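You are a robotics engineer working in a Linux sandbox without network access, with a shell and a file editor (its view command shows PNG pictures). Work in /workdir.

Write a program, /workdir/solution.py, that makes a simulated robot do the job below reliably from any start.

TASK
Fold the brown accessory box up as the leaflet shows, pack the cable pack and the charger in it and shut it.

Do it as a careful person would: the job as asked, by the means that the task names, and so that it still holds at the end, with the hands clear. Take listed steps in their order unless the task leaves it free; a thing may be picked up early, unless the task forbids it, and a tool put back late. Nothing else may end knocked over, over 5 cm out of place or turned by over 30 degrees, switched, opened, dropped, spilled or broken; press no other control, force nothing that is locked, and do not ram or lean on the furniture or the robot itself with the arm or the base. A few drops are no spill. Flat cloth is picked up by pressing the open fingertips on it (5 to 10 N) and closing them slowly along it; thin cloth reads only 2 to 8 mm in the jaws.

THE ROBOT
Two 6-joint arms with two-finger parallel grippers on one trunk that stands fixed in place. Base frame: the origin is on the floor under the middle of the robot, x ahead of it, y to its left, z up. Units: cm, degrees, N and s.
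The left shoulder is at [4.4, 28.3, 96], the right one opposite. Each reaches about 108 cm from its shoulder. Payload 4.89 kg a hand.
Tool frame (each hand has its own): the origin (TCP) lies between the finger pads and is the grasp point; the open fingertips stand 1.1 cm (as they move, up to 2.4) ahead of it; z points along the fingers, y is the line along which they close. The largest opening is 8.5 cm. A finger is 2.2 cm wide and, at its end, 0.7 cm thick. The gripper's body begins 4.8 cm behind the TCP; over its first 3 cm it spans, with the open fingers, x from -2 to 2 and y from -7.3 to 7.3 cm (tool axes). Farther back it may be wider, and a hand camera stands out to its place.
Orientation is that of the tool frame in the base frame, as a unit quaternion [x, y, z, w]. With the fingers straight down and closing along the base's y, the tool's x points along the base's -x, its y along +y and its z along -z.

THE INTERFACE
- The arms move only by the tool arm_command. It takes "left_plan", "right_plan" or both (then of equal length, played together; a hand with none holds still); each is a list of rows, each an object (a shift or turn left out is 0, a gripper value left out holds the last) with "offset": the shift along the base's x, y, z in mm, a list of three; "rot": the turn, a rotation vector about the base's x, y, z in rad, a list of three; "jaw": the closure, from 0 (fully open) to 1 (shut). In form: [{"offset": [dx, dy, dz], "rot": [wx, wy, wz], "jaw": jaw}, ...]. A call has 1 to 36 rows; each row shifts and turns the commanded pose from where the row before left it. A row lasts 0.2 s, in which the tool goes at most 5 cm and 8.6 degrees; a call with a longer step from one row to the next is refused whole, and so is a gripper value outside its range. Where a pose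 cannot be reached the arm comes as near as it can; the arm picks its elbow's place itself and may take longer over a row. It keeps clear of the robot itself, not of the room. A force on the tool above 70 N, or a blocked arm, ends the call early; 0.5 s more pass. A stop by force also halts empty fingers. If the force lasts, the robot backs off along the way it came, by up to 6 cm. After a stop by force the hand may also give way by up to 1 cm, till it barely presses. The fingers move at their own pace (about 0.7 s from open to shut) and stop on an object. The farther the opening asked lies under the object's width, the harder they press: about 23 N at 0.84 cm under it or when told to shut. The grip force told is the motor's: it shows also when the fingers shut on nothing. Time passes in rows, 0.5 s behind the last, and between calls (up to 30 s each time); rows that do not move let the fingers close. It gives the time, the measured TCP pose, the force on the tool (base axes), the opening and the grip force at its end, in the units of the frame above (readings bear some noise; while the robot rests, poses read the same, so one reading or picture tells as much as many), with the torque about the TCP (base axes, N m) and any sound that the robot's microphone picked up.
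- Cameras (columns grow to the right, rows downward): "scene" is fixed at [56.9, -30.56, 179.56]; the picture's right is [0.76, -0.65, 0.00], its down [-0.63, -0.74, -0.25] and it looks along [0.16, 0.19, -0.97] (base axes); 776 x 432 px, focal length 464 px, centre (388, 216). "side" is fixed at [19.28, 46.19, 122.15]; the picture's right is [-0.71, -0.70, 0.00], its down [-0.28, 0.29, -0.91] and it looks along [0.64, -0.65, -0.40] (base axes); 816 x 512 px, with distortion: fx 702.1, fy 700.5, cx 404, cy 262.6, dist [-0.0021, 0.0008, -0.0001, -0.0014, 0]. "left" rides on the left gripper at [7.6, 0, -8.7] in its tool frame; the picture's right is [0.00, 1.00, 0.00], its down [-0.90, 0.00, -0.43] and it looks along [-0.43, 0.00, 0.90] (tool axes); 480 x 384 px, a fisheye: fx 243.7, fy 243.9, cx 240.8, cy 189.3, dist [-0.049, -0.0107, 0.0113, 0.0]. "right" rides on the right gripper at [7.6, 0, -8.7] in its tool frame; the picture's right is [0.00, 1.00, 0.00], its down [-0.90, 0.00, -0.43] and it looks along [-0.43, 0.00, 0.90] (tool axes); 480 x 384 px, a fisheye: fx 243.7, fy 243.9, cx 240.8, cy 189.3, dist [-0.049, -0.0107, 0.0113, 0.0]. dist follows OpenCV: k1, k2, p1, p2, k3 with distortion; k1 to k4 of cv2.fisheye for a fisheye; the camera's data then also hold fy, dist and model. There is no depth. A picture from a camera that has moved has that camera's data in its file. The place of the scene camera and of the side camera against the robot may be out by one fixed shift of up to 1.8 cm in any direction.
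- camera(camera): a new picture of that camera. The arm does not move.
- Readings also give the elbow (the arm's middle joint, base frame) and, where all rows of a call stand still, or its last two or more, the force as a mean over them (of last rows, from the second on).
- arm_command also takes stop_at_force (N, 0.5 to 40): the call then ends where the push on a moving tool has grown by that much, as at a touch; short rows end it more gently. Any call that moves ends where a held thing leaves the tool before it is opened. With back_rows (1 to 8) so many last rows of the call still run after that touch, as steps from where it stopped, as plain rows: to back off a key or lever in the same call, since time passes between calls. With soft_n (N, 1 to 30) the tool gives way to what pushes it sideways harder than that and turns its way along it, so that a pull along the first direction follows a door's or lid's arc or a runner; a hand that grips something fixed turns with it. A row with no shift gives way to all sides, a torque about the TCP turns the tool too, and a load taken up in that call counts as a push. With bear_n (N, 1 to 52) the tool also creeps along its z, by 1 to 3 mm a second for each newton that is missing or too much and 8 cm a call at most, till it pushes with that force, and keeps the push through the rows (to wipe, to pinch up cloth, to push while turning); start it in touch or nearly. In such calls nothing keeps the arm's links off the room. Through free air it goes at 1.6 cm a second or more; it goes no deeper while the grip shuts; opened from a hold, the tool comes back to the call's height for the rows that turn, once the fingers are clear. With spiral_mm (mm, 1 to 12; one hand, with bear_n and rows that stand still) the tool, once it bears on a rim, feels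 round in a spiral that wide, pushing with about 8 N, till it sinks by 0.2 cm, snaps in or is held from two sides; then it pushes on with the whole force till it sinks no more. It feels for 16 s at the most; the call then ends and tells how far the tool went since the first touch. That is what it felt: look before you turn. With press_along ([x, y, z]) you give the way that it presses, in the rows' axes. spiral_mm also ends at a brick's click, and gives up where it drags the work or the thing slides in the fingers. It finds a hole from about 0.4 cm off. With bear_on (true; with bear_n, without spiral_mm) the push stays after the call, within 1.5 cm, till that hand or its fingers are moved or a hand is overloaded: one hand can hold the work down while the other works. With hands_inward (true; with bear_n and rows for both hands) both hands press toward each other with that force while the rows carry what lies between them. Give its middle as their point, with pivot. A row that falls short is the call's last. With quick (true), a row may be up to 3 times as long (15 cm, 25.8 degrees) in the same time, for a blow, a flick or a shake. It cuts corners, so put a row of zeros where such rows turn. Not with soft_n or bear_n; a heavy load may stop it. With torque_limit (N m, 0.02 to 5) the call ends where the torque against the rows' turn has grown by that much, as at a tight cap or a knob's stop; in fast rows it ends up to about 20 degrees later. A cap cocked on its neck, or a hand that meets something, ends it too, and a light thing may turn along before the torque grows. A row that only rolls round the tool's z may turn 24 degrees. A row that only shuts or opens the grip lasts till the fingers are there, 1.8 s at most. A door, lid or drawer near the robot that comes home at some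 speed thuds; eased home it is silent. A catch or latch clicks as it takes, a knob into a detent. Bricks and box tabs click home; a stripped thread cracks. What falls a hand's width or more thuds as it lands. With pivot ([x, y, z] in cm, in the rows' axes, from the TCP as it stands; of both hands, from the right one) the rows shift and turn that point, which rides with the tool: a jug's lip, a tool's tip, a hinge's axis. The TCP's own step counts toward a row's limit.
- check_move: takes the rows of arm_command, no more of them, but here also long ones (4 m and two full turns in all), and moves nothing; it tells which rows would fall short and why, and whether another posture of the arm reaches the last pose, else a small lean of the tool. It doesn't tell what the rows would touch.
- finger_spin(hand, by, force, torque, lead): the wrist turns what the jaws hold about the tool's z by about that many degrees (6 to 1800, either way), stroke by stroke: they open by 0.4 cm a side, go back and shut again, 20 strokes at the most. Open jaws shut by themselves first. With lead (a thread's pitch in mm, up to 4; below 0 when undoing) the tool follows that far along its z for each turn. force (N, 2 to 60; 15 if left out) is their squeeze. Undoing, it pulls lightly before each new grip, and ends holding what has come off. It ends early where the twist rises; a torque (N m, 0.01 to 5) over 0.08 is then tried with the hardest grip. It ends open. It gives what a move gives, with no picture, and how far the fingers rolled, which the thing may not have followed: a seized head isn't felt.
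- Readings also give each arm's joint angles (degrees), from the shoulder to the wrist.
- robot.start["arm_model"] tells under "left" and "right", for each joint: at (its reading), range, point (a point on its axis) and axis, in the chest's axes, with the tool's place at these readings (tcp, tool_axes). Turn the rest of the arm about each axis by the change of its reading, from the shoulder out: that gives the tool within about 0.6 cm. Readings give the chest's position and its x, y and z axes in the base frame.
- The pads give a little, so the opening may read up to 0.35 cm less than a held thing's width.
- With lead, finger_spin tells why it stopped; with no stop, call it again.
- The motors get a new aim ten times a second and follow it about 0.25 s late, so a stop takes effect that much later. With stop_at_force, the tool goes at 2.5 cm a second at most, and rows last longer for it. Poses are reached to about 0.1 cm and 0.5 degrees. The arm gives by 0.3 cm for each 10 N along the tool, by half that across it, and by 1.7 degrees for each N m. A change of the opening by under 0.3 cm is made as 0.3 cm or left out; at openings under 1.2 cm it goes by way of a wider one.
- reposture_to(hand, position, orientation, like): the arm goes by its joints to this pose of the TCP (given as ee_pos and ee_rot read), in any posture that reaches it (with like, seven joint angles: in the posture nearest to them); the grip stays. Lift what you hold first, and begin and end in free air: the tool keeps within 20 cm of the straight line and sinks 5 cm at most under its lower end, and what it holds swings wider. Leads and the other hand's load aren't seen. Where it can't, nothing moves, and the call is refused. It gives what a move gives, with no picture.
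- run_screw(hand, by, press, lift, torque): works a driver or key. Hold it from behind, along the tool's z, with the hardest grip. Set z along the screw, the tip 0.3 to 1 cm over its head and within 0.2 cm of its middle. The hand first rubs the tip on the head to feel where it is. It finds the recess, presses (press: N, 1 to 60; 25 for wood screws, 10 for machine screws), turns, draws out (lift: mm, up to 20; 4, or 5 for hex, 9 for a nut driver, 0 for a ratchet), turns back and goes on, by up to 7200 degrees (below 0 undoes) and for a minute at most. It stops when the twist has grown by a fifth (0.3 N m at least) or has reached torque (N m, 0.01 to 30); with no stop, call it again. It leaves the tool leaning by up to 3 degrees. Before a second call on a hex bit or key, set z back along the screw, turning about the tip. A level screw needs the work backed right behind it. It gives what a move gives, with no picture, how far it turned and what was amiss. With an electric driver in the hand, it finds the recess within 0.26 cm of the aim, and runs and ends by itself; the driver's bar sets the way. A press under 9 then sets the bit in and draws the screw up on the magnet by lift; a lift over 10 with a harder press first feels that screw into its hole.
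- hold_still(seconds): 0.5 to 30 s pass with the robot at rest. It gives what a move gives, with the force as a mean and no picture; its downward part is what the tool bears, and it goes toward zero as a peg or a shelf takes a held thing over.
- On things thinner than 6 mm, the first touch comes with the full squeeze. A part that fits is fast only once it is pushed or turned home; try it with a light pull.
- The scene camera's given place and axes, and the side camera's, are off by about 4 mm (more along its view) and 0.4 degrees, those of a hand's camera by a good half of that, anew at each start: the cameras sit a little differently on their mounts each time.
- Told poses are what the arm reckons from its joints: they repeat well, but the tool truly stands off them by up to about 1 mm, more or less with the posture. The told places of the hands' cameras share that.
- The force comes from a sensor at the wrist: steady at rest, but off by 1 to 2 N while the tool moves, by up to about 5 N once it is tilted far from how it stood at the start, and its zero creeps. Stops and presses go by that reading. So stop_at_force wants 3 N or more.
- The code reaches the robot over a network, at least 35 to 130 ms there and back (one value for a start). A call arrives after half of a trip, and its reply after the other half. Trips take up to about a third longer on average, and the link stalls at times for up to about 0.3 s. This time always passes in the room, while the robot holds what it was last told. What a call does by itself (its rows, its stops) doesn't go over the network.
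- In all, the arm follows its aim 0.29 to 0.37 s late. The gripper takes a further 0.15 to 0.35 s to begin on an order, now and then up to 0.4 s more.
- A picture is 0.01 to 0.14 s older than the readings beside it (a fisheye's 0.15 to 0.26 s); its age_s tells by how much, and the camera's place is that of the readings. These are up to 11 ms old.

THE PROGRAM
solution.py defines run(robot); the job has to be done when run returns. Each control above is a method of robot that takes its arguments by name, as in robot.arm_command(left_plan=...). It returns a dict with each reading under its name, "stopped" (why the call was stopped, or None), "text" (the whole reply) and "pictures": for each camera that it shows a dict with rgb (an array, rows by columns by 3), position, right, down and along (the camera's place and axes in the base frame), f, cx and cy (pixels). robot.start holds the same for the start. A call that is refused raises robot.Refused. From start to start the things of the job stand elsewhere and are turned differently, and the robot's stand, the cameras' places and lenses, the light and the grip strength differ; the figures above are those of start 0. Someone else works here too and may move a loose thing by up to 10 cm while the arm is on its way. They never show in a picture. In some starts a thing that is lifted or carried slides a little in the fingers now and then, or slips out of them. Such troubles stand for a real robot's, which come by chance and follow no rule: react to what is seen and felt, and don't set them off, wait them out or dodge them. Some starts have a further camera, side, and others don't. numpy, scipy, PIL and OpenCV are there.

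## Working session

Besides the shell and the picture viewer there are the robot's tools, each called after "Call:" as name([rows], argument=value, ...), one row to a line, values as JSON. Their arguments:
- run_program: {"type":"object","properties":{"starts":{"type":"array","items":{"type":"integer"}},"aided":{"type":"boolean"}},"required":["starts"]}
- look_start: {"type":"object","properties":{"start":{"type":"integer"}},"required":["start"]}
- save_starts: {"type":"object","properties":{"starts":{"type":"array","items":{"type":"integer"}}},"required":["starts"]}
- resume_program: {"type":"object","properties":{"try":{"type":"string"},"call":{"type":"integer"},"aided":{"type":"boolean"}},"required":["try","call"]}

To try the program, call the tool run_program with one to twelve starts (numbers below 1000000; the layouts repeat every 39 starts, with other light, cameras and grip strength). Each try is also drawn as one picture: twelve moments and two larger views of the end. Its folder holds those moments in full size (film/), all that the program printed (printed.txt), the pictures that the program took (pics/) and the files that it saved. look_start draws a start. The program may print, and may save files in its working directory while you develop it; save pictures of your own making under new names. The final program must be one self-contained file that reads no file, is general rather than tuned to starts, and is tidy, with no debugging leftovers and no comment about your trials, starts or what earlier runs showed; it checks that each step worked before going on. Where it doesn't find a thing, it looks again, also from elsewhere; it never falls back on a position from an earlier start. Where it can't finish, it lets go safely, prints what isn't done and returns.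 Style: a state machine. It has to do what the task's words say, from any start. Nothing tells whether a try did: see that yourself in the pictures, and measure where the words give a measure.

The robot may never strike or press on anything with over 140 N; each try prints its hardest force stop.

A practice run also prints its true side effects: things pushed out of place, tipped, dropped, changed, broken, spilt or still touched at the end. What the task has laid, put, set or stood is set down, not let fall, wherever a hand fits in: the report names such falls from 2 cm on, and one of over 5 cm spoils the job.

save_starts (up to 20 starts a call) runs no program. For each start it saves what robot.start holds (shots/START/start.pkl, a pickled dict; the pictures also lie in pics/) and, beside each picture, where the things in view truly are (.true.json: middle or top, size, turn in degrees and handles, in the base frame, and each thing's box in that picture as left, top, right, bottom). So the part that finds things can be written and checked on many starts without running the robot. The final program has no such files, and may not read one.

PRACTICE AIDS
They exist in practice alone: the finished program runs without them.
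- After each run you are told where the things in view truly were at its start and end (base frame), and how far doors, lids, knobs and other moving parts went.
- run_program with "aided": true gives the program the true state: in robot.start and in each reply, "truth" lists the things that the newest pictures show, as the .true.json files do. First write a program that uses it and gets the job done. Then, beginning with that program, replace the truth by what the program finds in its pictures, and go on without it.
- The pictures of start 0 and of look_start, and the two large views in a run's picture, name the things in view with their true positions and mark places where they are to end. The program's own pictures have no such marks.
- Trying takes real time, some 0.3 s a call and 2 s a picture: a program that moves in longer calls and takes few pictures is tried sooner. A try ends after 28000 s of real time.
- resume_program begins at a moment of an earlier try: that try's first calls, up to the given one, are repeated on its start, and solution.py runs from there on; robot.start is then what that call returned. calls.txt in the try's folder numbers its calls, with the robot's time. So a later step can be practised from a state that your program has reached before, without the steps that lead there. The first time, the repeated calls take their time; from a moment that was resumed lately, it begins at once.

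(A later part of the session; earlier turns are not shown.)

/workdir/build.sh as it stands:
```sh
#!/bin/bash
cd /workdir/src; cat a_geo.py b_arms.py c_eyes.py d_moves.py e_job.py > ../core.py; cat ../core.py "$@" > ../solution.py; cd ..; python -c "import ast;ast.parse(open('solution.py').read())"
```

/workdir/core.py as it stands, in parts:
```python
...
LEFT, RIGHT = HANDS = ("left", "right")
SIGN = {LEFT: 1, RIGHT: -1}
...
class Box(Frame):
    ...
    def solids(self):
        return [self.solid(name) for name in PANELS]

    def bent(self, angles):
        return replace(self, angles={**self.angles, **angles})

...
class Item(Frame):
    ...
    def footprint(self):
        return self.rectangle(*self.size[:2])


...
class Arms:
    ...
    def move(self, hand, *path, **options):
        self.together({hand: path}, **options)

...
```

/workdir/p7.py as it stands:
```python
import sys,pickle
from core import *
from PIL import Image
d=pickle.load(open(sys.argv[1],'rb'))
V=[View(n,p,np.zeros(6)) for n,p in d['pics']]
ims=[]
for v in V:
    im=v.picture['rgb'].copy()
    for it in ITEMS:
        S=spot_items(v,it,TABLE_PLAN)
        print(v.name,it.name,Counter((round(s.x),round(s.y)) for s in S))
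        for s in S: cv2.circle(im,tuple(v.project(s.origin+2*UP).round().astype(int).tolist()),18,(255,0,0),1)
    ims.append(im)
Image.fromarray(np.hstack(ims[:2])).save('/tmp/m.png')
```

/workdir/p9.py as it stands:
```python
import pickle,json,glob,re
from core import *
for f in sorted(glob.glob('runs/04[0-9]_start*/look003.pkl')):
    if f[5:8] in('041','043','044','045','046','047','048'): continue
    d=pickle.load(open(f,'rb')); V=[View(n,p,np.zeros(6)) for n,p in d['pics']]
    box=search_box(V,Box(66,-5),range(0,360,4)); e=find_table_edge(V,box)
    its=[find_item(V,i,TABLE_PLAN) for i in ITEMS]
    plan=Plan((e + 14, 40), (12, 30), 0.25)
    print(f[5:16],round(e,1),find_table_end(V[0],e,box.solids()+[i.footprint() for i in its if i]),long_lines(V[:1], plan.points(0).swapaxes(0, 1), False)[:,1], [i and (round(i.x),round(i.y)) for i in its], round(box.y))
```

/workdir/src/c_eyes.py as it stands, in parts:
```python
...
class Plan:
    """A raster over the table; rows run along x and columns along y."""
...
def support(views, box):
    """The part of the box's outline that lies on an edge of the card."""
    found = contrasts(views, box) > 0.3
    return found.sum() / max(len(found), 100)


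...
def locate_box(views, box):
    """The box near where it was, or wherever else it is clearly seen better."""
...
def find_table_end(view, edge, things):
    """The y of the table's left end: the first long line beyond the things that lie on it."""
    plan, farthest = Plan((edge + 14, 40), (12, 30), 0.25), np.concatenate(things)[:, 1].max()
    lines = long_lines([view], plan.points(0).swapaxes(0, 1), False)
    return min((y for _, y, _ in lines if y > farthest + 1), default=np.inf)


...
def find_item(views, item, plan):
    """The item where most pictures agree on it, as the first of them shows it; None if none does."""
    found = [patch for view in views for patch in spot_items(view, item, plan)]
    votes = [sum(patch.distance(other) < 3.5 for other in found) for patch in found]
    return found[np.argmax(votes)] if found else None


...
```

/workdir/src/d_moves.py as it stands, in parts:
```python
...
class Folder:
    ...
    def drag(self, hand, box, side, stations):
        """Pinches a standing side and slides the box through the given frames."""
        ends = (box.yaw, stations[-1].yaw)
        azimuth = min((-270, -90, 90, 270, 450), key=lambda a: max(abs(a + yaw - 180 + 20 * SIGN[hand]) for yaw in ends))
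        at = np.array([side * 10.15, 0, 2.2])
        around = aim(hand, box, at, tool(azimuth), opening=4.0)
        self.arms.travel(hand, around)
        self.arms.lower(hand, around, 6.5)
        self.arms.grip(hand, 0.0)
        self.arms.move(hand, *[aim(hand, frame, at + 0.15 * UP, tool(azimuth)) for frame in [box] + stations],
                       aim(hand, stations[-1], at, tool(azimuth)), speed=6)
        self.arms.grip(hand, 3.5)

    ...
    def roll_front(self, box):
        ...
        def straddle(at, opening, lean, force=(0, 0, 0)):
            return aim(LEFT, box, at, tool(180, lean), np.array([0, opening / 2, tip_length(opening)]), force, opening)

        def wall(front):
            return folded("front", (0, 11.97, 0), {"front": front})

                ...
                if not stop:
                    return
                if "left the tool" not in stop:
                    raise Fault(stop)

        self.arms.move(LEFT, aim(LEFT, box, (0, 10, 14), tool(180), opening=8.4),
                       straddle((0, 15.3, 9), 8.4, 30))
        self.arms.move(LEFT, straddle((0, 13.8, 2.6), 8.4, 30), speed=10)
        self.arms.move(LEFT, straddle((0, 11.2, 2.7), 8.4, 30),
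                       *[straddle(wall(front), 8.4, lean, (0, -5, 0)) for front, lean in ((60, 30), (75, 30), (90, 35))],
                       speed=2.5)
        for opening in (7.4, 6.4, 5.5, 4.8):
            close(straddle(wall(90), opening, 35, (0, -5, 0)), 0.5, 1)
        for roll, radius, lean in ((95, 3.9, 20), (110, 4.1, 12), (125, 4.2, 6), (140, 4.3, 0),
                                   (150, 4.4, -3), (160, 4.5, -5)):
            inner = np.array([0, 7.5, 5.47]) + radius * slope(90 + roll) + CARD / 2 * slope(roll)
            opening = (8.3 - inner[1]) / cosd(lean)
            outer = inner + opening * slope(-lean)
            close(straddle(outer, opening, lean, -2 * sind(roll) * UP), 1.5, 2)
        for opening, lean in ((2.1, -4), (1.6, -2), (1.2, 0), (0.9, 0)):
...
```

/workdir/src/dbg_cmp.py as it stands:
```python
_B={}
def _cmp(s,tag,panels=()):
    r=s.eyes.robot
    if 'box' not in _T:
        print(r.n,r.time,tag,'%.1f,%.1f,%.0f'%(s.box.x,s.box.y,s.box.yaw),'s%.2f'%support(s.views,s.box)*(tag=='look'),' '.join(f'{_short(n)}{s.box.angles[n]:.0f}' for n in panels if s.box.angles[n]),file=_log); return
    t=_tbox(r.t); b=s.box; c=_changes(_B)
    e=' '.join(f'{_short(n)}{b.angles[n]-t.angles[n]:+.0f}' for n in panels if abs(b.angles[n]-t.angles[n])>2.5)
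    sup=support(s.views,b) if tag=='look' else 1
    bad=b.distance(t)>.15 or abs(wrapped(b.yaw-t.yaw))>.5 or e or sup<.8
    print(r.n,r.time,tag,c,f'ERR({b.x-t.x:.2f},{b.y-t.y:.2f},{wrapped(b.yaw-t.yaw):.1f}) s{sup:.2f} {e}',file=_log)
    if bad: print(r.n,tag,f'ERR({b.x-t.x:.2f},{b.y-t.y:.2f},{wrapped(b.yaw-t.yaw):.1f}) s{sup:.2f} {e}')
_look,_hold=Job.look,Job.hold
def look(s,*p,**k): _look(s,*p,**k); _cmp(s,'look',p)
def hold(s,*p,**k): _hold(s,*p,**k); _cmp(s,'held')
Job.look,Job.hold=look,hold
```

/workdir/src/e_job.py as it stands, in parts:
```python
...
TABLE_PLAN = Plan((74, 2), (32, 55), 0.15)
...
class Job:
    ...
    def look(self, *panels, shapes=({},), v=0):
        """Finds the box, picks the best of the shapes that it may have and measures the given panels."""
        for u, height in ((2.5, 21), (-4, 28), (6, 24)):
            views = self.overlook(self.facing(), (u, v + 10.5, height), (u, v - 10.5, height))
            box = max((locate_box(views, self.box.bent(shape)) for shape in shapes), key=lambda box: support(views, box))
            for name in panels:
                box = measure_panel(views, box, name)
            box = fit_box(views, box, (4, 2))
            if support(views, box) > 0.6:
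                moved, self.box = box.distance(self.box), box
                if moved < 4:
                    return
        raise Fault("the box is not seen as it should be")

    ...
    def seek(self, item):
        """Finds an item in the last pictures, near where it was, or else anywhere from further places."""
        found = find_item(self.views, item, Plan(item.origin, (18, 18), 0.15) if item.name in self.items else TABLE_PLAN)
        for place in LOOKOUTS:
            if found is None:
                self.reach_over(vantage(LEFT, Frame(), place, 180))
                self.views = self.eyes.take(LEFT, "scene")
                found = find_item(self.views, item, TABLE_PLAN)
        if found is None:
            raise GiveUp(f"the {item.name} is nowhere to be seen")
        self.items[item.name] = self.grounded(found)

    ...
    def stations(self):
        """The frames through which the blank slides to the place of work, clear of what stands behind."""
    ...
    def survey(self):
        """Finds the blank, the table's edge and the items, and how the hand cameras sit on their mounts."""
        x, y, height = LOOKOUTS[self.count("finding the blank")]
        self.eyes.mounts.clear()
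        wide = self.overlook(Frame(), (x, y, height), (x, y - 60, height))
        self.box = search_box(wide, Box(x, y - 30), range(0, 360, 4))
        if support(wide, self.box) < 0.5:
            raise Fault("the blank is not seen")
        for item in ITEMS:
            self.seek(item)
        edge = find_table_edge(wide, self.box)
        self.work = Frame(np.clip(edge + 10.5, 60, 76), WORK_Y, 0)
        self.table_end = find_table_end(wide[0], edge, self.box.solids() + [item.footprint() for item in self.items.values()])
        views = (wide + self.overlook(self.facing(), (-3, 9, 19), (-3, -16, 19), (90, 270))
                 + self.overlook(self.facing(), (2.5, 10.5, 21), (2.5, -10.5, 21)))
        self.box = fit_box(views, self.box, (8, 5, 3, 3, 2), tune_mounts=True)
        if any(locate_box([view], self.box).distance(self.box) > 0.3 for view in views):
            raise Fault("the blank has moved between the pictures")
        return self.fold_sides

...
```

View /tmp/m.png

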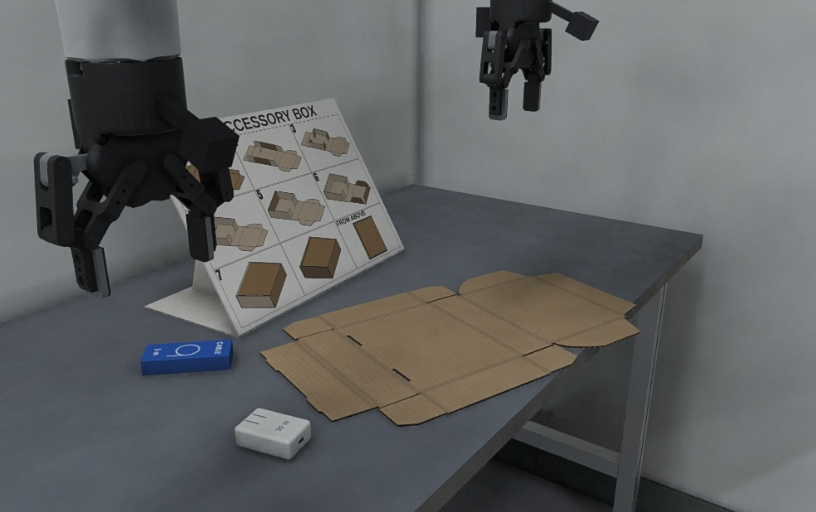

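```bash
cd /workdir && python - <<'E'
def sub(p,*pairs):
    s=open(p).read()
    for a,b in pairs:
        assert a in s,a
        s=s.replace(a,b)
    open(p,'w').write(s)
sub('src/d_moves.py',
('''        ends = (box.yaw, stations[-1].yaw)
        azimuth = min((-270, -90, 90, 270, 450), key=lambda a: max(abs(a + yaw - 180 + 20 * SIGN[hand]) for yaw in ends))
''','''        turns = np.array([box.yaw, stations[-1].yaw]) - 180 + 20 * SIGN[hand]
        azimuth = min((-270, -90, 90, 270, 450), key=lambda choice: abs(choice + turns).max())
'''),
('''        self.arms.move(LEFT, straddle((0, 11.2, 2.7), 8.4, 30),
                       *[straddle(wall(front), 8.4, lean, (0, -5, 0)) for front, lean in ((60, 30), (75, 30), (90, 35))],
                       speed=2.5)
''','''        path = [straddle(wall(front), 8.4, lean, (0, -5, 0)) for front, lean in ((60, 30), (75, 30), (90, 35))]
        self.arms.move(LEFT, straddle((0, 11.2, 2.7), 8.4, 30), *path, speed=2.5)
'''))
sub('src/e_job.py',
('''            box = max((locate_box(views, self.box.bent(shape)) for shape in shapes), key=lambda box: support(views, box))
''','''            fits = [locate_box(views, self.box.bent(shape)) for shape in shapes]
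            box = max(fits, key=lambda fit: support(views, fit))
'''),
('''        found = find_item(self.views, item, Plan(item.origin, (18, 18), 0.15) if item.name in self.items else TABLE_PLAN)
''','''        around = Plan(item.origin, (18, 18), 0.15) if item.name in self.items else TABLE_PLAN
        found = find_item(self.views, item, around)
'''),
('''        self.table_end = find_table_end(wide[0], edge, self.box.solids() + [item.footprint() for item in self.items.values()])
''','''        things = self.box.solids() + [item.footprint() for item in self.items.values()]
        self.table_end = find_table_end(wide[0], edge, things)
'''))
E
./build.sh dbg_truth.py dbg_cmp.py; OMP_NUM_THREADS=1 python dry.py 6 x 2>&1 | tail -2 | cut -c1-100
```

```text
6 212 579 93 fold_sides/crease:0.0 crease/let_back:-1.1 fold_front/crease_front:1.3 fold_front/roll_
```

Call:
run_program(starts=[162,94,95,96,98,99,100,101])

```text
start 162: the program ran to its end; ended at 682 s after 300 calls; force stops 0; side effects: none; picture: runs/051_start162/film.png
truly, at the start (base frame, cm): brown accessory box middle [66.4, -19.1, 74.1], turned 160.0 degrees; cable pack middle [87.1, 2.9, 75.0], turned 134.0 degrees; brown accessory box inside top [66.3, -19.3, 74.3], turned 160.0 degrees; charger middle [66.3, 8.5, 75.1], turned -77.0 degrees; brown accessory box right lid wing middle [48.1, -35.4, 74.1], turned to 0.0 degrees (shut 90.0, open 0.0); brown accessory box right back ear middle [50.7, -24.9, 74.1], turned to 0.0 degrees (shut 90.0, open 0.0); brown accessory box lid middle [59.2, -39.0, 74.1], turned to 0.0 degrees (shut 90.0, open 0.0); brown accessory box back wall middle [62.7, -29.3, 74.1], turned to -0.0 degrees (shut 90.0, open 0.0); brown accessory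 box lid flap middle [55.9, -48.3, 74.1], turned to 0.0 degrees (shut 90.0, open 0.0); brown accessory box right side middle [54.3, -14.8, 74.1], turned to 0.0 degrees (shut 90.0, open 0.0); brown accessory box right front ear middle [57.9, -4.7, 74.1], turned to -0.0 degrees (shut 90.0, open 0.0); brown accessory box left lid wing middle [70.2, -43.3, 74.1], turned to 0.0 degrees (shut 90.0, open 0.0); brown accessory box left back ear middle [74.8, -33.5, 74.1], turned to 0.0 degrees (shut 90.0, open 0.0); brown accessory box inner wall middle [72.0, -3.3, 74.1], turned to -0.0 degrees (shut 90.0, open 0.0); brown accessory box wall top middle [71.0, -6.1, 74.1], turned to -0.0 degrees (shut 90.0, open 0.0); brown accessory box front wall middle [70.0, -8.9, 74.1], turned to -0.0 degrees (shut 90.0, open 0.0)
truly, at the end (base frame, cm): brown accessory box middle [60.1, -6.7, 74.1], turned -180.0 degrees; cable pack middle [57.4, -7.0, 75.3], turned 1.0 degrees; brown accessory box inside top [60.1, -6.9, 74.3], turned -180.0 degrees; charger middle [64.4, -7.0, 75.4], turned -90.0 degrees; brown accessory box wall top middle [60.1, 1.1, 79.5], turned to 90.3 degrees (shut 90.0, open 0.0); brown accessory box lid flap middle [60.1, 0.3, 77.2], turned to 87.4 degrees (shut 90.0, open 0.0); brown accessory box lid middle [60.1, -7.4, 79.5], turned to 92.3 degrees (shut 90.0, open 0.0); brown accessory box front wall middle [60.1, 1.5, 76.8], turned to 89.5 degrees (shut 90.0, open 0.0); brown accessory box inner wall middle [60.1, 0.8, 76.8], turned to 89.0 degrees (shut 90.0, open 0.0); brown accessory box back wall middle [60.2, -15.0, 76.8], turned to 87.6 degrees (shut 90.0, open 0.0); brown accessory box left front ear middle [67.3, 1.2, 76.8], turned to 89.6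 degrees (shut 90.0, open 0.0); brown accessory box left back ear middle [67.4, -14.5, 76.8], turned to 89.5 degrees (shut 90.0, open 0.0); brown accessory box right front ear middle [52.8, 1.1, 76.8], turned to 89.6 degrees (shut 90.0, open 0.0); brown accessory box right back ear middle [52.9, -14.6, 76.8], turned to 89.5 degrees (shut 90.0, open 0.0); brown accessory box left lid wing middle [69.6, -7.0, 77.4], turned to 95.2 degrees (shut 90.0, open 0.0); brown accessory box left side middle [70.3, -6.7, 76.8], turned to 89.4 degrees (shut 90.0, open 0.0)
truly, parts that move: brown accessory box right lid wing turns from 90 (shut) to 0 (open) degrees: 0 at the start, 0 to 163.2 on the way, 95.1 at the end; brown accessory box right back ear turns from 90 (shut) to 0 (open) degrees: 0 at the start, -68.3 to 144.7 on the way, 89.5 at the end; brown accessory box lid turns from 90 (shut) to 0 (open) degrees: 0 at the start, -0.1 to 92.3 on the way, 92.3 at the end; brown accessory box back wall turns from 90 (shut) to 0 (open) degrees: -0 at the start, -0.3 to 90.5 on the way, 87.6 at the end; brown accessory box lid flap turns from 90 (shut) to 0 (open) degrees: 0 at the start, 0 to 115.8 on the way, 87.4 at the end; brown accessory box right side turns from 90 (shut) to 0 (open) degrees: 0 at the start, 0 to 157.8 on the way, 89.5 at the end; brown accessory box right front ear turns from 90 (shut) to 0 (open) degrees: -0 at the start, -68.3 to 144.7 on the way, 89.6 at the end; brown accessory box left lid wing turns from 90 (shut) to 0 (open) degrees: 0 at the start, 0 to 163.5 on the way, 95.2 at the end
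Trouble in folding the sides: the charger is not between the fingers

start 94: the program ran to its end; ended at 659 s after 269 calls; force stops 0; side effects: none; picture: runs/051_start94/film.png
truly, at the start (base frame, cm): brown accessory box middle [80.5, -23.3, 74.1], turned -171.0 degrees; cable pack middle [85.7, 21.3, 75.0], turned 92.0 degrees; brown accessory box inside top [80.5, -23.5, 74.3], turned -171.0 degrees; charger middle [85.9, 2.9, 75.1], turned -127.0 degrees; brown accessory box right back ear middle [69.5, -35.9, 74.1], turned to 0.0 degrees (shut 90.0, open 0.0); brown accessory box right side middle [67.8, -25.3, 74.1], turned to 0.0 degrees (shut 90.0, open 0.0); brown accessory box right lid wing middle [72.2, -46.3, 74.1], turned to 0.0 degrees (shut 90.0, open 0.0); brown accessory box right front ear middle [66.2, -14.6, 74.1], turned to -0.0 degrees (shut 90.0, open 0.0); brown accessory box back wall middle [82.2, -34.0, 74.1], turned to -0.0 degrees (shut 90.0, open 0.0); brown accessory box lid middle [83.7, -44.2, 74.1], turned to 0.0 degrees (shut 90.0, open 0.0); brown accessory box front wall middle [78.8, -12.6, 74.1], turned to -0.0 degrees (shut 90.0, open 0.0); brown accessory box wall top middle [78.4, -9.7, 74.1], turned to -0.0 degrees (shut 90.0, open 0.0); brown accessory box inner wall middle [77.9, -6.8, 74.1], turned to -0.0 degrees (shut 90.0, open 0.0); brown accessory box lid flap middle [85.2, -53.9, 74.1], turned to 0.0 degrees (shut 90.0, open 0.0)
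truly, at the end (base frame, cm): brown accessory box middle [74.1, -6.6, 74.1], turned -180.0 degrees; cable pack middle [71.5, -7.0, 75.3], turned 0.0 degrees; brown accessory box inside top [74.1, -6.8, 74.3], turned -180.0 degrees; charger middle [78.5, -6.9, 75.4], turned -90.0 degrees; brown accessory box wall top middle [74.1, 1.2, 79.5], turned to 87.1 degrees (shut 90.0, open 0.0); brown accessory box lid middle [74.1, -7.4, 79.4], turned to 92.9 degrees (shut 90.0, open 0.0); brown accessory box lid flap middle [74.1, 0.4, 77.1], turned to 86.9 degrees (shut 90.0, open 0.0); brown accessory box front wall middle [74.1, 1.5, 76.8], turned to 89.5 degrees (shut 90.0, open 0.0); brown accessory box inner wall middle [74.1, 0.8, 76.9], turned to 92.1 degrees (shut 90.0, open 0.0); brown accessory box back wall middle [74.1, -14.9, 76.8], turned to 87.7 degrees (shut 90.0, open 0.0); brown accessory box left front ear middle [81.3, 1.2, 76.8], turned to 89.6 degrees (shut 90.0, open 0.0); brown accessory box left back ear middle [81.4, -14.5, 76.8], turned to 89.5 degrees (shut 90.0, open 0.0); brown accessory box right front ear middle [66.9, 1.2, 76.8], turned to 89.6 degrees (shut 90.0, open 0.0); brown accessory box right back ear middle [66.9, -14.5, 76.8], turned to 89.5 degrees (shut 90.0, open 0.0); brown accessory box left lid wing middle [83.7, -7.0, 77.3], turned to 93.8 degrees (shut 90.0, open 0.0); brown accessory box left side middle [84.3, -6.6, 76.8], turned to 89.7 degrees (shut 90.0, open 0.0)
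truly, parts that move: brown accessory box right back ear turns from 90 (shut) to 0 (open) degrees: 0 at the start, -65.8 to 145.8 on the way, 89.5 at the end; brown accessory box right side turns from 90 (shut) to 0 (open) degrees: 0 at the start, 0 to 157 on the way, 89.9 at the end; brown accessory box right lid wing turns from 90 (shut) to 0 (open) degrees: 0 at the start, 0 to 164.7 on the way, 95.9 at the end; brown accessory box right front ear turns from 90 (shut) to 0 (open) degrees: -0 at the start, -65.8 to 144.6 on the way, 89.6 at the end; brown accessory box back wall turns from 90 (shut) to 0 (open) degrees: -0 at the start, -0.3 to 90.5 on the way, 87.7 at the end; brown accessory box lid turns from 90 (shut) to 0 (open) degrees: 0 at the start, -0.1 to 92.9 on the way, 92.9 at the end; brown accessory box front wall turns from 90 (shut) to 0 (open) degrees: -0 at the start, -0 to 90.5 on the way, 89.5 at the end; brown accessory box wall top turns from 90 (shut) to 0 (open) degrees: -0 at the start, -0 to 98.2 on the way, 87.1 at the end

start 95: the program ran to its end; ended at 645 s after 279 calls; force stops 0; side effects: none; picture: runs/051_start95/film.png
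truly, at the start (base frame, cm): brown accessory box middle [68.1, -21.9, 74.1], turned -168.0 degrees; cable pack middle [76.9, 12.6, 75.0], turned 135.0 degrees; brown accessory box inside top [68.1, -22.1, 74.3], turned -168.0 degrees; charger middle [65.7, 19.8, 75.1], turned -169.0 degrees; brown accessory box back wall middle [70.3, -32.6, 74.1], turned to -0.0 degrees (shut 90.0, open 0.0); brown accessory box right back ear middle [57.7, -35.1, 74.1], turned to 0.0 degrees (shut 90.0, open 0.0); brown accessory box lid middle [72.4, -42.6, 74.1], turned to 0.0 degrees (shut 90.0, open 0.0); brown accessory box right lid wing middle [60.9, -45.3, 74.1], turned to 0.0 degrees (shut 90.0, open 0.0); brown accessory box right side middle [55.5, -24.6, 74.1], turned to 0.0 degrees (shut 90.0, open 0.0); brown accessory box left back ear middle [82.8, -29.9, 74.1], turned to 0.0 degrees (shut 90.0, open 0.0); brown accessory box left lid wing middle [83.9, -40.6, 74.1], turned to 0.0 degrees (shut 90.0, open 0.0); brown accessory box lid flap middle [74.4, -52.3, 74.1], turned to 0.0 degrees (shut 90.0, open 0.0); brown accessory box left side middle [80.6, -19.3, 74.1], turned to 0.0 degrees (shut 90.0, open 0.0); brown accessory box inner wall middle [64.7, -5.5, 74.1], turned to -0.0 degrees (shut 90.0, open 0.0); brown accessory box front wall middle [65.9, -11.3, 74.1], turned to -0.0 degrees (shut 90.0, open 0.0); brown accessory box right front ear middle [53.3, -14.0, 74.1], turned to -0.0 degrees (shut 90.0, open 0.0)
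truly, at the end (base frame, cm): brown accessory box middle [60.1, -6.4, 74.1], turned 180.0 degrees; cable pack middle [57.5, -6.6, 75.3], turned 0.0 degrees; brown accessory box inside top [60.1, -6.5, 74.3], turned 180.0 degrees; charger middle [64.5, -6.6, 75.4], turned -90.0 degrees; brown accessory box wall top middle [60.2, 1.5, 79.5], turned to 89.2 degrees (shut 90.0, open 0.0); brown accessory box lid flap middle [60.1, 0.7, 77.1], turned to 86.9 degrees (shut 90.0, open 0.0); brown accessory box lid middle [60.1, -7.1, 79.4], turned to 92.9 degrees (shut 90.0, open 0.0); brown accessory box front wall middle [60.2, 1.8, 76.8], turned to 89.5 degrees (shut 90.0, open 0.0); brown accessory box inner wall middle [60.2, 1.1, 76.9], turned to 90.0 degrees (shut 90.0, open 0.0); brown accessory box back wall middle [60.1, -14.6, 76.8], turned to 87.7 degrees (shut 90.0, open 0.0); brown accessory box left front ear middle [67.4, 1.5, 76.8], turned to 89.6 degrees (shut 90.0, open 0.0); brown accessory box left back ear middle [67.3, -14.2, 76.8], turned to 89.5 degrees (shut 90.0, open 0.0); brown accessory box right front ear middle [52.9, 1.5, 76.8], turned to 89.6 degrees (shut 90.0, open 0.0); brown accessory box right back ear middle [52.9, -14.2, 76.8], turned to 89.5 degrees (shut 90.0, open 0.0); brown accessory box left lid wing middle [69.6, -6.8, 77.3], turned to 95.6 degrees (shut 90.0, open 0.0); brown accessory box left side middle [70.3, -6.4, 76.8], turned to 89.6 degrees (shut 90.0, open 0.0)
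truly, parts that move: brown accessory box back wall turns from 90 (shut) to 0 (open) degrees: -0 at the start, -0.2 to 90.5 on the way, 87.7 at the end; brown accessory box right back ear turns from 90 (shut) to 0 (open) degrees: 0 at the start, -68.9 to 145.6 on the way, 89.5 at the end; brown accessory box lid turns from 90 (shut) to 0 (open) degrees: 0 at the start, -0.1 to 92.9 on the way, 92.9 at the end; brown accessory box right lid wing turns from 90 (shut) to 0 (open) degrees: 0 at the start, 0 to 163.9 on the way, 95.9 at the end; brown accessory box right side turns from 90 (shut) to 0 (open) degrees: 0 at the start, 0 to 158 on the way, 89.8 at the end; brown accessory box left back ear turns from 90 (shut) to 0 (open) degrees: 0 at the start, -62.8 to 145.4 on the way, 89.5 at the end; brown accessory box left lid wing turns from 90 (shut) to 0 (open) degrees: 0 at the start, 0 to 163.4 on the way, 95.6 at the end; brown accessory box lid flap turns from 90 (shut) to 0 (open) degrees: 0 at the start, 0 to 116.5 on the way, 86.9 at the end

start 96: the program ran to its end; ended at 670 s after 288 calls; force stops 0; side effects: none; picture: runs/051_start96/film.png
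truly, at the start (base frame, cm): brown accessory box middle [76.4, -16.2, 74.1], turned 156.0 degrees; cable pack middle [83.2, 21.5, 75.0], turned 114.0 degrees; brown accessory box inside top [76.3, -16.4, 74.3], turned 156.0 degrees; charger middle [68.0, 5.9, 75.1], turned 74.0 degrees; brown accessory box right lid wing middle [57.0, -31.1, 74.1], turned to 0.0 degrees (shut 90.0, open 0.0); brown accessory box right back ear middle [60.3, -20.9, 74.1], turned to 0.0 degrees (shut 90.0, open 0.0); brown accessory box right side middle [64.7, -11.0, 74.1], turned to 0.0 degrees (shut 90.0, open 0.0); brown accessory box lid middle [67.9, -35.5, 74.1], turned to -0.0 degrees (shut 90.0, open 0.0); brown accessory box back wall middle [72.0, -26.1, 74.1], turned to -0.0 degrees (shut 90.0, open 0.0); brown accessory box lid flap middle [63.9, -44.5, 74.1], turned to 0.0 degrees (shut 90.0, open 0.0); brown accessory box right front ear middle [69.1, -1.2, 74.1], turned to -0.0 degrees (shut 90.0, open 0.0); brown accessory box left lid wing middle [78.5, -40.6, 74.1], turned to 0.0 degrees (shut 90.0, open 0.0); brown accessory box left back ear middle [83.8, -31.2, 74.1], turned to 0.0 degrees (shut 90.0, open 0.0); brown accessory box front wall middle [80.8, -6.3, 74.1], turned to -0.0 degrees (shut 90.0, open 0.0); brown accessory box left side middle [88.1, -21.4, 74.1], turned to 0.0 degrees (shut 90.0, open 0.0); brown accessory box wall top middle [82.0, -3.6, 74.1], turned to -0.0 degrees (shut 90.0, open 0.0)
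truly, at the end (base frame, cm): brown accessory box middle [66.6, -6.5, 74.1], turned 180.0 degrees; cable pack middle [64.0, -6.8, 75.3], turned 0.0 degrees; brown accessory box inside top [66.6, -6.7, 74.3], turned 180.0 degrees; charger middle [71.1, -6.7, 75.4], turned 90.0 degrees; brown accessory box wall top middle [66.6, 1.3, 79.5], turned to 88.3 degrees (shut 90.0, open 0.0); brown accessory box lid middle [66.6, -7.2, 79.3], turned to 93.1 degrees (shut 90.0, open 0.0); brown accessory box lid flap middle [66.6, 0.5, 77.0], turned to 86.7 degrees (shut 90.0, open 0.0); brown accessory box front wall middle [66.6, 1.7, 76.8], turned to 89.5 degrees (shut 90.0, open 0.0); brown accessory box back wall middle [66.6, -14.8, 76.8], turned to 87.7 degrees (shut 90.0, open 0.0); brown accessory box inner wall middle [66.6, 0.9, 76.9], turned to 90.9 degrees (shut 90.0, open 0.0); brown accessory box left front ear middle [73.8, 1.3, 76.8], turned to 89.6 degrees (shut 90.0, open 0.0); brown accessory box left back ear middle [73.8, -14.4, 76.8], turned to 89.5 degrees (shut 90.0, open 0.0); brown accessory box right back ear middle [59.4, -14.4, 76.8], turned to 89.5 degrees (shut 90.0, open 0.0); brown accessory box right front ear middle [59.4, 1.3, 76.8], turned to 89.6 degrees (shut 90.0, open 0.0); brown accessory box left lid wing middle [76.1, -6.9, 77.3], turned to 95.0 degrees (shut 90.0, open 0.0); brown accessory box left side middle [76.8, -6.5, 76.8], turned to 89.7 degrees (shut 90.0, open 0.0)
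truly, parts that move: brown accessory box right lid wing turns from 90 (shut) to 0 (open) degrees: 0 at the start, 0 to 163.2 on the way, 95.2 at the end; brown accessory box right back ear turns from 90 (shut) to 0 (open) degrees: 0 at the start, -69.2 to 145.9 on the way, 89.5 at the end; brown accessory box right side turns from 90 (shut) to 0 (open) degrees: 0 at the start, 0 to 158.1 on the way, 89.9 at the end; brown accessory box lid turns from 90 (shut) to 0 (open) degrees: -0 at the start, -0.1 to 93.1 on the way, 93.1 at the end; brown accessory box back wall turns from 90 (shut) to 0 (open) degrees: -0 at the start, -0.1 to 90.5 on the way, 87.7 at the end; brown accessory box lid flap turns from 90 (shut) to 0 (open) degrees: 0 at the start, 0 to 115.2 on the way, 86.7 at the end; brown accessory box right front ear turns from 90 (shut) to 0 (open) degrees: -0 at the start, -69.3 to 145.1 on the way, 89.6 at the end; brown accessory box left lid wing turns from 90 (shut) to 0 (open) degrees: 0 at the start, 0 to 163 on the way, 95 at the end

start 98: the program ran to its end; ended at 15 s after 13 calls; force stops 0; side effects: none; picture: runs/051_start98/film.png
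truly, at the start (base frame, cm): brown accessory box middle [75.8, -19.9, 74.1], turned -172.0 degrees; cable pack middle [74.7, 15.4, 75.0], turned 87.0 degrees; brown accessory box inside top [75.8, -20.1, 74.3], turned -172.0 degrees; charger middle [60.5, 2.7, 75.1], turned 5.0 degrees; brown accessory box right lid wing middle [67.0, -42.8, 74.1], turned to 0.0 degrees (shut 90.0, open 0.0); brown accessory box right back ear middle [64.6, -32.3, 74.1], turned to 0.0 degrees (shut 90.0, open 0.0); brown accessory box lid middle [78.6, -40.9, 74.1], turned to 0.0 degrees (shut 90.0, open 0.0); brown accessory box back wall middle [77.3, -30.7, 74.1], turned to -0.0 degrees (shut 90.0, open 0.0); brown accessory box lid flap middle [79.9, -50.6, 74.1], turned to 0.0 degrees (shut 90.0, open 0.0); brown accessory box right side middle [63.1, -21.6, 74.1], turned to 0.0 degrees (shut 90.0, open 0.0); brown accessory box left lid wing middle [90.3, -39.7, 74.1], turned to 0.0 degrees (shut 90.0, open 0.0); brown accessory box left back ear middle [89.9, -28.9, 74.1], turned to 0.0 degrees (shut 90.0, open 0.0); brown accessory box inner wall middle [73.6, -3.3, 74.1], turned to -0.0 degrees (shut 90.0, open 0.0); brown accessory box right front ear middle [61.7, -11.0, 74.1], turned to -0.0 degrees (shut 90.0, open 0.0); brown accessory box wall top middle [74.0, -6.2, 74.1], turned to -0.0 degrees (shut 90.0, open 0.0); brown accessory box left side middle [88.5, -18.2, 74.1], turned to 0.0 degrees (shut 90.0, open 0.0)
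truly, at the end (base frame, cm): brown accessory box middle [75.8, -19.9, 74.1], turned -172.0 degrees; cable pack middle [74.7, 15.4, 75.0], turned 87.0 degrees; brown accessory box inside top [75.8, -20.1, 74.3], turned -172.0 degrees; charger middle [60.5, 2.7, 75.1], turned 5.0 degrees; brown accessory box front wall middle [74.4, -9.2, 74.1], turned to -0.0 degrees (shut 90.0, open 0.0); brown accessory box wall top middle [74.0, -6.2, 74.1], turned to -0.0 degrees (shut 90.0, open 0.0); brown accessory box back wall middle [77.3, -30.7, 74.1], turned to -0.0 degrees (shut 90.0, open 0.0); brown accessory box inner wall middle [73.6, -3.3, 74.1], turned to -0.0 degrees (shut 90.0, open 0.0); brown accessory box left back ear middle [89.9, -28.9, 74.1], turned to 0.0 degrees (shut 90.0, open 0.0); brown accessory box lid middle [78.6, -40.9, 74.1], turned to 0.0 degrees (shut 90.0, open 0.0); brown accessory box left front ear middle [87.1, -7.6, 74.1], turned to -0.0 degrees (shut 90.0, open 0.0); brown accessory box right front ear middle [61.7, -11.0, 74.1], turned to -0.0 degrees (shut 90.0, open 0.0); brown accessory box left lid wing middle [90.3, -39.7, 74.1], turned to 0.0 degrees (shut 90.0, open 0.0); brown accessory box left side middle [88.5, -18.2, 74.1], turned to 0.0 degrees (shut 90.0, open 0.0); brown accessory box right back ear middle [64.6, -32.3, 74.1], turned to 0.0 degrees (shut 90.0, open 0.0); brown accessory box right lid wing middle [67.0, -42.8, 74.1], turned to 0.0 degrees (shut 90.0, open 0.0)
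truly, parts that move: brown accessory box right lid wing turns from 90 (shut) to 0 (open) degrees: 0 at the start, 0 to 0 on the way, 0 at the end; brown accessory box right back ear turns from 90 (shut) to 0 (open) degrees: 0 at the start, 0 to 0 on the way, 0 at the end; brown accessory box lid turns from 90 (shut) to 0 (open) degrees: 0 at the start, 0 to 0 on the way, 0 at the end; brown accessory box back wall turns from 90 (shut) to 0 (open) degrees: -0 at the start, -0 to -0 on the way, -0 at the end; brown accessory box lid flap turns from 90 (shut) to 0 (open) degrees: 0 at the start, 0 to 0 on the way, 0 at the end; brown accessory box right side turns from 90 (shut) to 0 (open) degrees: 0 at the start, 0 to 0 on the way, 0 at the end; brown accessory box left lid wing turns from 90 (shut) to 0 (open) degrees: 0 at the start, 0 to 0 on the way, 0 at the end; brown accessory box left back ear turns from 90 (shut) to 0 (open) degrees: 0 at the start, 0 to 0 on the way, 0 at the end
Stopped, as there is no room to put the cable pack aside. Not done: folding the sides, folding the ears, folding the front wall, folding the lid's wings and flap, packing the cable pack and the charger, shutting the box.

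start 99: the program ran to its end; ended at 675 s after 281 calls; force stops 0; side effects: none; picture: runs/051_start99/film.png
truly, at the start (base frame, cm): brown accessory box middle [74.3, -14.8, 74.1], turned -166.0 degrees; cable pack middle [85.4, 15.0, 75.0], turned 43.0 degrees; brown accessory box inside top [74.3, -14.9, 74.3], turned -166.0 degrees; charger middle [62.6, 9.1, 75.1], turned 51.0 degrees; brown accessory box right back ear middle [64.3, -28.2, 74.1], turned to 0.0 degrees (shut 90.0, open 0.0); brown accessory box right lid wing middle [67.9, -38.4, 74.1], turned to 0.0 degrees (shut 90.0, open 0.0); brown accessory box back wall middle [76.8, -25.3, 74.1], turned to -0.0 degrees (shut 90.0, open 0.0); brown accessory box right side middle [61.8, -17.8, 74.1], turned to 0.0 degrees (shut 90.0, open 0.0); brown accessory box lid middle [79.2, -35.3, 74.1], turned to 0.0 degrees (shut 90.0, open 0.0); brown accessory box lid flap middle [81.5, -44.9, 74.1], turned to 0.0 degrees (shut 90.0, open 0.0); brown accessory box right front ear middle [59.3, -7.3, 74.1], turned to -0.0 degrees (shut 90.0, open 0.0); brown accessory box left back ear middle [89.2, -22.2, 74.1], turned to 0.0 degrees (shut 90.0, open 0.0); brown accessory box left lid wing middle [90.7, -32.9, 74.1], turned to 0.0 degrees (shut 90.0, open 0.0); brown accessory box front wall middle [71.7, -4.2, 74.1], turned to -0.0 degrees (shut 90.0, open 0.0); brown accessory box left side middle [86.7, -11.8, 74.1], turned to 0.0 degrees (shut 90.0, open 0.0); brown accessory box inner wall middle [70.3, 1.5, 74.1], turned to -0.0 degrees (shut 90.0, open 0.0)
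truly, at the end (base frame, cm): brown accessory box middle [64.2, -6.5, 74.1], turned -180.0 degrees; cable pack middle [61.6, -6.8, 75.3], turned 0.0 degrees; brown accessory box inside top [64.2, -6.6, 74.3], turned -180.0 degrees; charger middle [68.6, -6.6, 75.4], turned 90.0 degrees; brown accessory box wall top middle [64.1, 1.4, 79.5], turned to 88.3 degrees (shut 90.0, open 0.0); brown accessory box lid middle [64.2, -7.2, 79.3], turned to 93.3 degrees (shut 90.0, open 0.0); brown accessory box back wall middle [64.2, -14.7, 76.8], turned to 87.7 degrees (shut 90.0, open 0.0); brown accessory box front wall middle [64.1, 1.7, 76.8], turned to 89.5 degrees (shut 90.0, open 0.0); brown accessory box lid flap middle [64.1, 0.6, 77.0], turned to 86.5 degrees (shut 90.0, open 0.0); brown accessory box inner wall middle [64.1, 1.0, 76.9], turned to 90.9 degrees (shut 90.0, open 0.0); brown accessory box left back ear middle [71.4, -14.3, 76.8], turned to 89.5 degrees (shut 90.0, open 0.0); brown accessory box left front ear middle [71.4, 1.4, 76.8], turned to 89.6 degrees (shut 90.0, open 0.0); brown accessory box right back ear middle [57.0, -14.3, 76.8], turned to 89.5 degrees (shut 90.0, open 0.0); brown accessory box right front ear middle [56.9, 1.4, 76.8], turned to 89.6 degrees (shut 90.0, open 0.0); brown accessory box left lid wing middle [73.6, -6.8, 77.3], turned to 96.5 degrees (shut 90.0, open 0.0); brown accessory box left side middle [74.3, -6.4, 76.8], turned to 89.7 degrees (shut 90.0, open 0.0)
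truly, parts that move: brown accessory box right back ear turns from 90 (shut) to 0 (open) degrees: 0 at the start, -68.3 to 147.5 on the way, 89.5 at the end; brown accessory box right lid wing turns from 90 (shut) to 0 (open) degrees: 0 at the start, 0 to 165.8 on the way, 97.6 at the end; brown accessory box back wall turns from 90 (shut) to 0 (open) degrees: -0 at the start, -0 to 90.5 on the way, 87.7 at the end; brown accessory box right side turns from 90 (shut) to 0 (open) degrees: 0 at the start, 0 to 157.8 on the way, 90 at the end; brown accessory box lid turns from 90 (shut) to 0 (open) degrees: 0 at the start, 0 to 93.3 on the way, 93.3 at the end; brown accessory box lid flap turns from 90 (shut) to 0 (open) degrees: 0 at the start, 0 to 115.9 on the way, 86.5 at the end; brown accessory box right front ear turns from 90 (shut) to 0 (open) degrees: -0 at the start, -68.4 to 144.6 on the way, 89.6 at the end; brown accessory box left back ear turns from 90 (shut) to 0 (open) degrees: 0 at the start, -66.4 to 145.5 on the way, 89.5 at the end

start 100: the program ran to its end; ended at 656 s after 287 calls; force stops 0; side effects: none; picture: runs/051_start100/film.png
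truly, at the start (base frame, cm): brown accessory box middle [81.4, -7.9, 74.1], turned 169.0 degrees; cable pack middle [88.0, 29.6, 75.0], turned 135.0 degrees; brown accessory box inside top [81.3, -8.1, 74.3], turned 169.0 degrees; charger middle [67.8, 19.4, 75.1], turned 101.0 degrees; brown accessory box right back ear middle [66.7, -15.9, 74.1], turned to 0.0 degrees (shut 90.0, open 0.0); brown accessory box right lid wing middle [65.6, -26.6, 74.1], turned to 0.0 degrees (shut 90.0, open 0.0); brown accessory box right side middle [68.8, -5.4, 74.1], turned to 0.0 degrees (shut 90.0, open 0.0); brown accessory box back wall middle [79.2, -18.6, 74.1], turned to -0.0 degrees (shut 90.0, open 0.0); brown accessory box lid middle [77.2, -28.6, 74.1], turned to 0.0 degrees (shut 90.0, open 0.0); brown accessory box lid flap middle [75.2, -38.3, 74.1], turned to 0.0 degrees (shut 90.0, open 0.0); brown accessory box right front ear middle [71.0, 5.1, 74.1], turned to -0.0 degrees (shut 90.0, open 0.0); brown accessory box left back ear middle [91.8, -21.0, 74.1], turned to 0.0 degrees (shut 90.0, open 0.0); brown accessory box left lid wing middle [88.6, -31.3, 74.1], turned to 0.0 degrees (shut 90.0, open 0.0); brown accessory box front wall middle [83.5, 2.7, 74.1], turned to -0.0 degrees (shut 90.0, open 0.0); brown accessory box left side middle [93.9, -10.5, 74.1], turned to 0.0 degrees (shut 90.0, open 0.0); brown accessory box wall top middle [84.1, 5.6, 74.1], turned to -0.0 degrees (shut 90.0, open 0.0)
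truly, at the end (base frame, cm): brown accessory box middle [63.8, -6.6, 74.1], turned 180.0 degrees; cable pack middle [61.2, -7.0, 75.3], turned 0.0 degrees; brown accessory box inside top [63.8, -6.8, 74.3], turned 180.0 degrees; charger middle [68.2, -6.8, 75.4], turned 89.0 degrees; brown accessory box wall top middle [63.9, 1.2, 79.5], turned to 88.5 degrees (shut 90.0, open 0.0); brown accessory box lid middle [63.8, -7.3, 79.4], turned to 92.8 degrees (shut 90.0, open 0.0); brown accessory box lid flap middle [63.9, 0.4, 77.1], turned to 86.9 degrees (shut 90.0, open 0.0); brown accessory box back wall middle [63.8, -14.9, 76.8], turned to 87.7 degrees (shut 90.0, open 0.0); brown accessory box front wall middle [63.9, 1.6, 76.8], turned to 89.5 degrees (shut 90.0, open 0.0); brown accessory box inner wall middle [63.9, 0.9, 76.9], turned to 90.7 degrees (shut 90.0, open 0.0); brown accessory box left back ear middle [71.0, -14.5, 76.8], turned to 89.5 degrees (shut 90.0, open 0.0); brown accessory box left front ear middle [71.1, 1.2, 76.8], turned to 89.6 degrees (shut 90.0, open 0.0); brown accessory box right back ear middle [56.6, -14.4, 76.8], turned to 89.5 degrees (shut 90.0, open 0.0); brown accessory box right front ear middle [56.6, 1.3, 76.8], turned to 89.6 degrees (shut 90.0, open 0.0); brown accessory box left lid wing middle [73.3, -7.1, 77.3], turned to 95.0 degrees (shut 90.0, open 0.0); brown accessory box left side middle [74.0, -6.7, 76.8], turned to 89.6 degrees (shut 90.0, open 0.0)
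truly, parts that move: brown accessory box right back ear turns from 90 (shut) to 0 (open) degrees: 0 at the start, -66.9 to 145.6 on the way, 89.5 at the end; brown accessory box right lid wing turns from 90 (shut) to 0 (open) degrees: 0 at the start, 0 to 163.1 on the way, 95.1 at the end; brown accessory box right side turns from 90 (shut) to 0 (open) degrees: 0 at the start, 0 to 157.4 on the way, 89.8 at the end; brown accessory box back wall turns from 90 (shut) to 0 (open) degrees: -0 at the start, -0.1 to 90.5 on the way, 87.7 at the end; brown accessory box lid turns from 90 (shut) to 0 (open) degrees: 0 at the start, 0 to 92.8 on the way, 92.8 at the end; brown accessory box lid flap turns from 90 (shut) to 0 (open) degrees: 0 at the start, 0 to 115.1 on the way, 86.9 at the end; brown accessory box right front ear turns from 90 (shut) to 0 (open) degrees: -0 at the start, -66.9 to 144.8 on the way, 89.6 at the end; brown accessory box left back ear turns from 90 (shut) to 0 (open) degrees: 0 at the start, -67.5 to 145.2 on the way, 89.5 at the end
Trouble in packing the cable pack and the charger: stopped in row 8 (left hand): the held thing left the tool; the commanded pose is now the measured one

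start 101: the program ran to its end; ended at 650 s after 277 calls; force stops 0; side effects: none; picture: runs/051_start101/film.png
truly, at the start (base frame, cm): brown accessory box middle [73.3, -7.5, 74.1], turned 156.0 degrees; cable pack middle [84.4, 31.2, 75.0], turned 2.0 degrees; brown accessory box inside top [73.3, -7.6, 74.3], turned 156.0 degrees; charger middle [64.7, 20.2, 75.1], turned 140.0 degrees; brown accessory box right lid wing middle [54.0, -22.4, 74.1], turned to 0.0 degrees (shut 90.0, open 0.0); brown accessory box lid middle [64.9, -26.8, 74.1], turned to -0.0 degrees (shut 90.0, open 0.0); brown accessory box right back ear middle [57.3, -12.2, 74.1], turned to 0.0 degrees (shut 90.0, open 0.0); brown accessory box lid flap middle [61.0, -35.9, 74.1], turned to 0.0 degrees (shut 90.0, open 0.0); brown accessory box back wall middle [69.0, -17.4, 74.1], turned to -0.0 degrees (shut 90.0, open 0.0); brown accessory box left lid wing middle [75.5, -31.8, 74.1], turned to 0.0 degrees (shut 90.0, open 0.0); brown accessory box right side middle [61.6, -2.3, 74.1], turned to 0.0 degrees (shut 90.0, open 0.0); brown accessory box left back ear middle [80.8, -22.4, 74.1], turned to 0.0 degrees (shut 90.0, open 0.0); brown accessory box right front ear middle [65.9, 7.5, 74.1], turned to -0.0 degrees (shut 90.0, open 0.0); brown accessory box left side middle [85.1, -12.6, 74.1], turned to 0.0 degrees (shut 90.0, open 0.0)
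truly, at the end (base frame, cm): brown accessory box middle [64.6, -6.6, 74.1], turned 180.0 degrees; cable pack middle [62.0, -6.9, 75.3], turned -1.0 degrees; brown accessory box inside top [64.6, -6.7, 74.3], turned 180.0 degrees; charger middle [69.1, -6.8, 75.4], turned 90.0 degrees; brown accessory box wall top middle [64.7, 1.3, 79.5], turned to 88.2 degrees (shut 90.0, open 0.0); brown accessory box lid middle [64.6, -7.3, 79.4], turned to 92.4 degrees (shut 90.0, open 0.0); brown accessory box lid flap middle [64.7, 0.4, 77.2], turned to 87.3 degrees (shut 90.0, open 0.0); brown accessory box back wall middle [64.6, -14.8, 76.8], turned to 87.6 degrees (shut 90.0, open 0.0); brown accessory box front wall middle [64.7, 1.6, 76.8], turned to 89.5 degrees (shut 90.0, open 0.0); brown accessory box inner wall middle [64.7, 0.9, 76.9], turned to 91.0 degrees (shut 90.0, open 0.0); brown accessory box left back ear middle [71.9, -14.4, 76.8], turned to 89.5 degrees (shut 90.0, open 0.0); brown accessory box left front ear middle [71.9, 1.2, 76.8], turned to 89.6 degrees (shut 90.0, open 0.0); brown accessory box right back ear middle [57.4, -14.4, 76.8], turned to 89.5 degrees (shut 90.0, open 0.0); brown accessory box right front ear middle [57.4, 1.3, 76.8], turned to 89.6 degrees (shut 90.0, open 0.0); brown accessory box left lid wing middle [74.1, -7.0, 77.4], turned to 95.7 degrees (shut 90.0, open 0.0); brown accessory box left side middle [74.8, -6.6, 76.8], turned to 89.4 degrees (shut 90.0, open 0.0)
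truly, parts that move: brown accessory box right lid wing turns from 90 (shut) to 0 (open) degrees: 0 at the start, 0 to 164.8 on the way, 96.3 at the end; brown accessory box lid turns from 90 (shut) to 0 (open) degrees: -0 at the start, -0 to 92.4 on the way, 92.4 at the end; brown accessory box right back ear turns from 90 (shut) to 0 (open) degrees: 0 at the start, -66.1 to 144.8 on the way, 89.5 at the end; brown accessory box lid flap turns from 90 (shut) to 0 (open) degrees: 0 at the start, 0 to 115.4 on the way, 87.3 at the end; brown accessory box back wall turns from 90 (shut) to 0 (open) degrees: -0 at the start, -0 to 90.5 on the way, 87.6 at the end; brown accessory box left lid wing turns from 90 (shut) to 0 (open) degrees: 0 at the start, 0 to 163.6 on the way, 95.7 at the end; brown accessory box right side turns from 90 (shut) to 0 (open) degrees: 0 at the start, 0 to 157.1 on the way, 89.5 at the end; brown accessory box left back ear turns from 90 (shut) to 0 (open) degrees: 0 at the start, -64.7 to 146.9 on the way, 89.5 at the end
```

```bash
cd /workdir && sed -i "s#runs/04\[0-9\]_start#runs/05[0-9]_start#" p9.py && OMP_NUM_THREADS=1 python p9.py | cut -c1-150; python p7.py runs/051_start98/look003.pkl >/dev/null
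```

```text
050_start11 52.2 44.75 [11.5  13.25 16.25 19.5  21.75 23.5  24.5  44.75 48.5  49.5 ] [(81, 23), (63, 19)] -9
050_start12 48.5 35.0 [10.5  12.25 35.   39.   40.   62.5  63.75 69.5 ] [(87, 3), (66, 9)] -19
050_start87 58.5 40.0 [40. 44. 45. 68. 69.] [(89, 2), (72, 6)] -23
050_start88 48.5 49.5 [23.5 28.5 29.5 49.5 53.  54.5] [(86, 12), (58, 27)] -22
050_start89 53.5 40.25 [40.25 44.   45.   67.75 69.  ] [(86, 14), (73, 3)] -24
050_start90 58.2 50.0 [12.25 19.25 50.   53.25 55.  ] [(91, 22), (66, 16)] -12
050_start92 58.2 40.0 [40.   43.75 44.75 67.5  68.75] [(82, 11), (79, 23)] -17
050_start93 58.5 34.75 [10.75 12.5  15.75 34.75 39.75 62.25 63.5  69.25] [(91, 14), (77, 14)] -14
051_start10 53.2 54.75 [16.75 21.25 54.75 57.75 59.75] [(88, 29), (67, 19)] -8
051_start10 54.0 55.0 [10.5  13.   14.   18.25 19.75 55.   58.   59.75] [(84, 31), (64, 20)] -8
051_start16 48.5 35.25 [10.5  35.25 39.5  40.25 63.   64.   69.5 ] [(87, 3), (66, 9)] -19
051_start94 63.5 40.0 [18.75 23.25 40.   44.   45.   67.75 69.  ] [(86, 21), (86, 3)] -23
051_start95 48.8 44.5 [16.   22.75 44.5  48.25 49.5 ] [(77, 12), (66, 20)] -22
051_start96 56.0 44.5 [44.5  48.25 49.5 ] [(83, 21), (68, 6)] -16
051_start98 53.5 19.25 [13.   18.   19.25 40.   44.   45.   67.75 68.75] [(75, 15), (60, 3)] -20
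051_start99 53.5 39.5 [10.5  13.   39.5  43.5  44.5  67.25 68.25] [(85, 15), (62, 9)] -15
```

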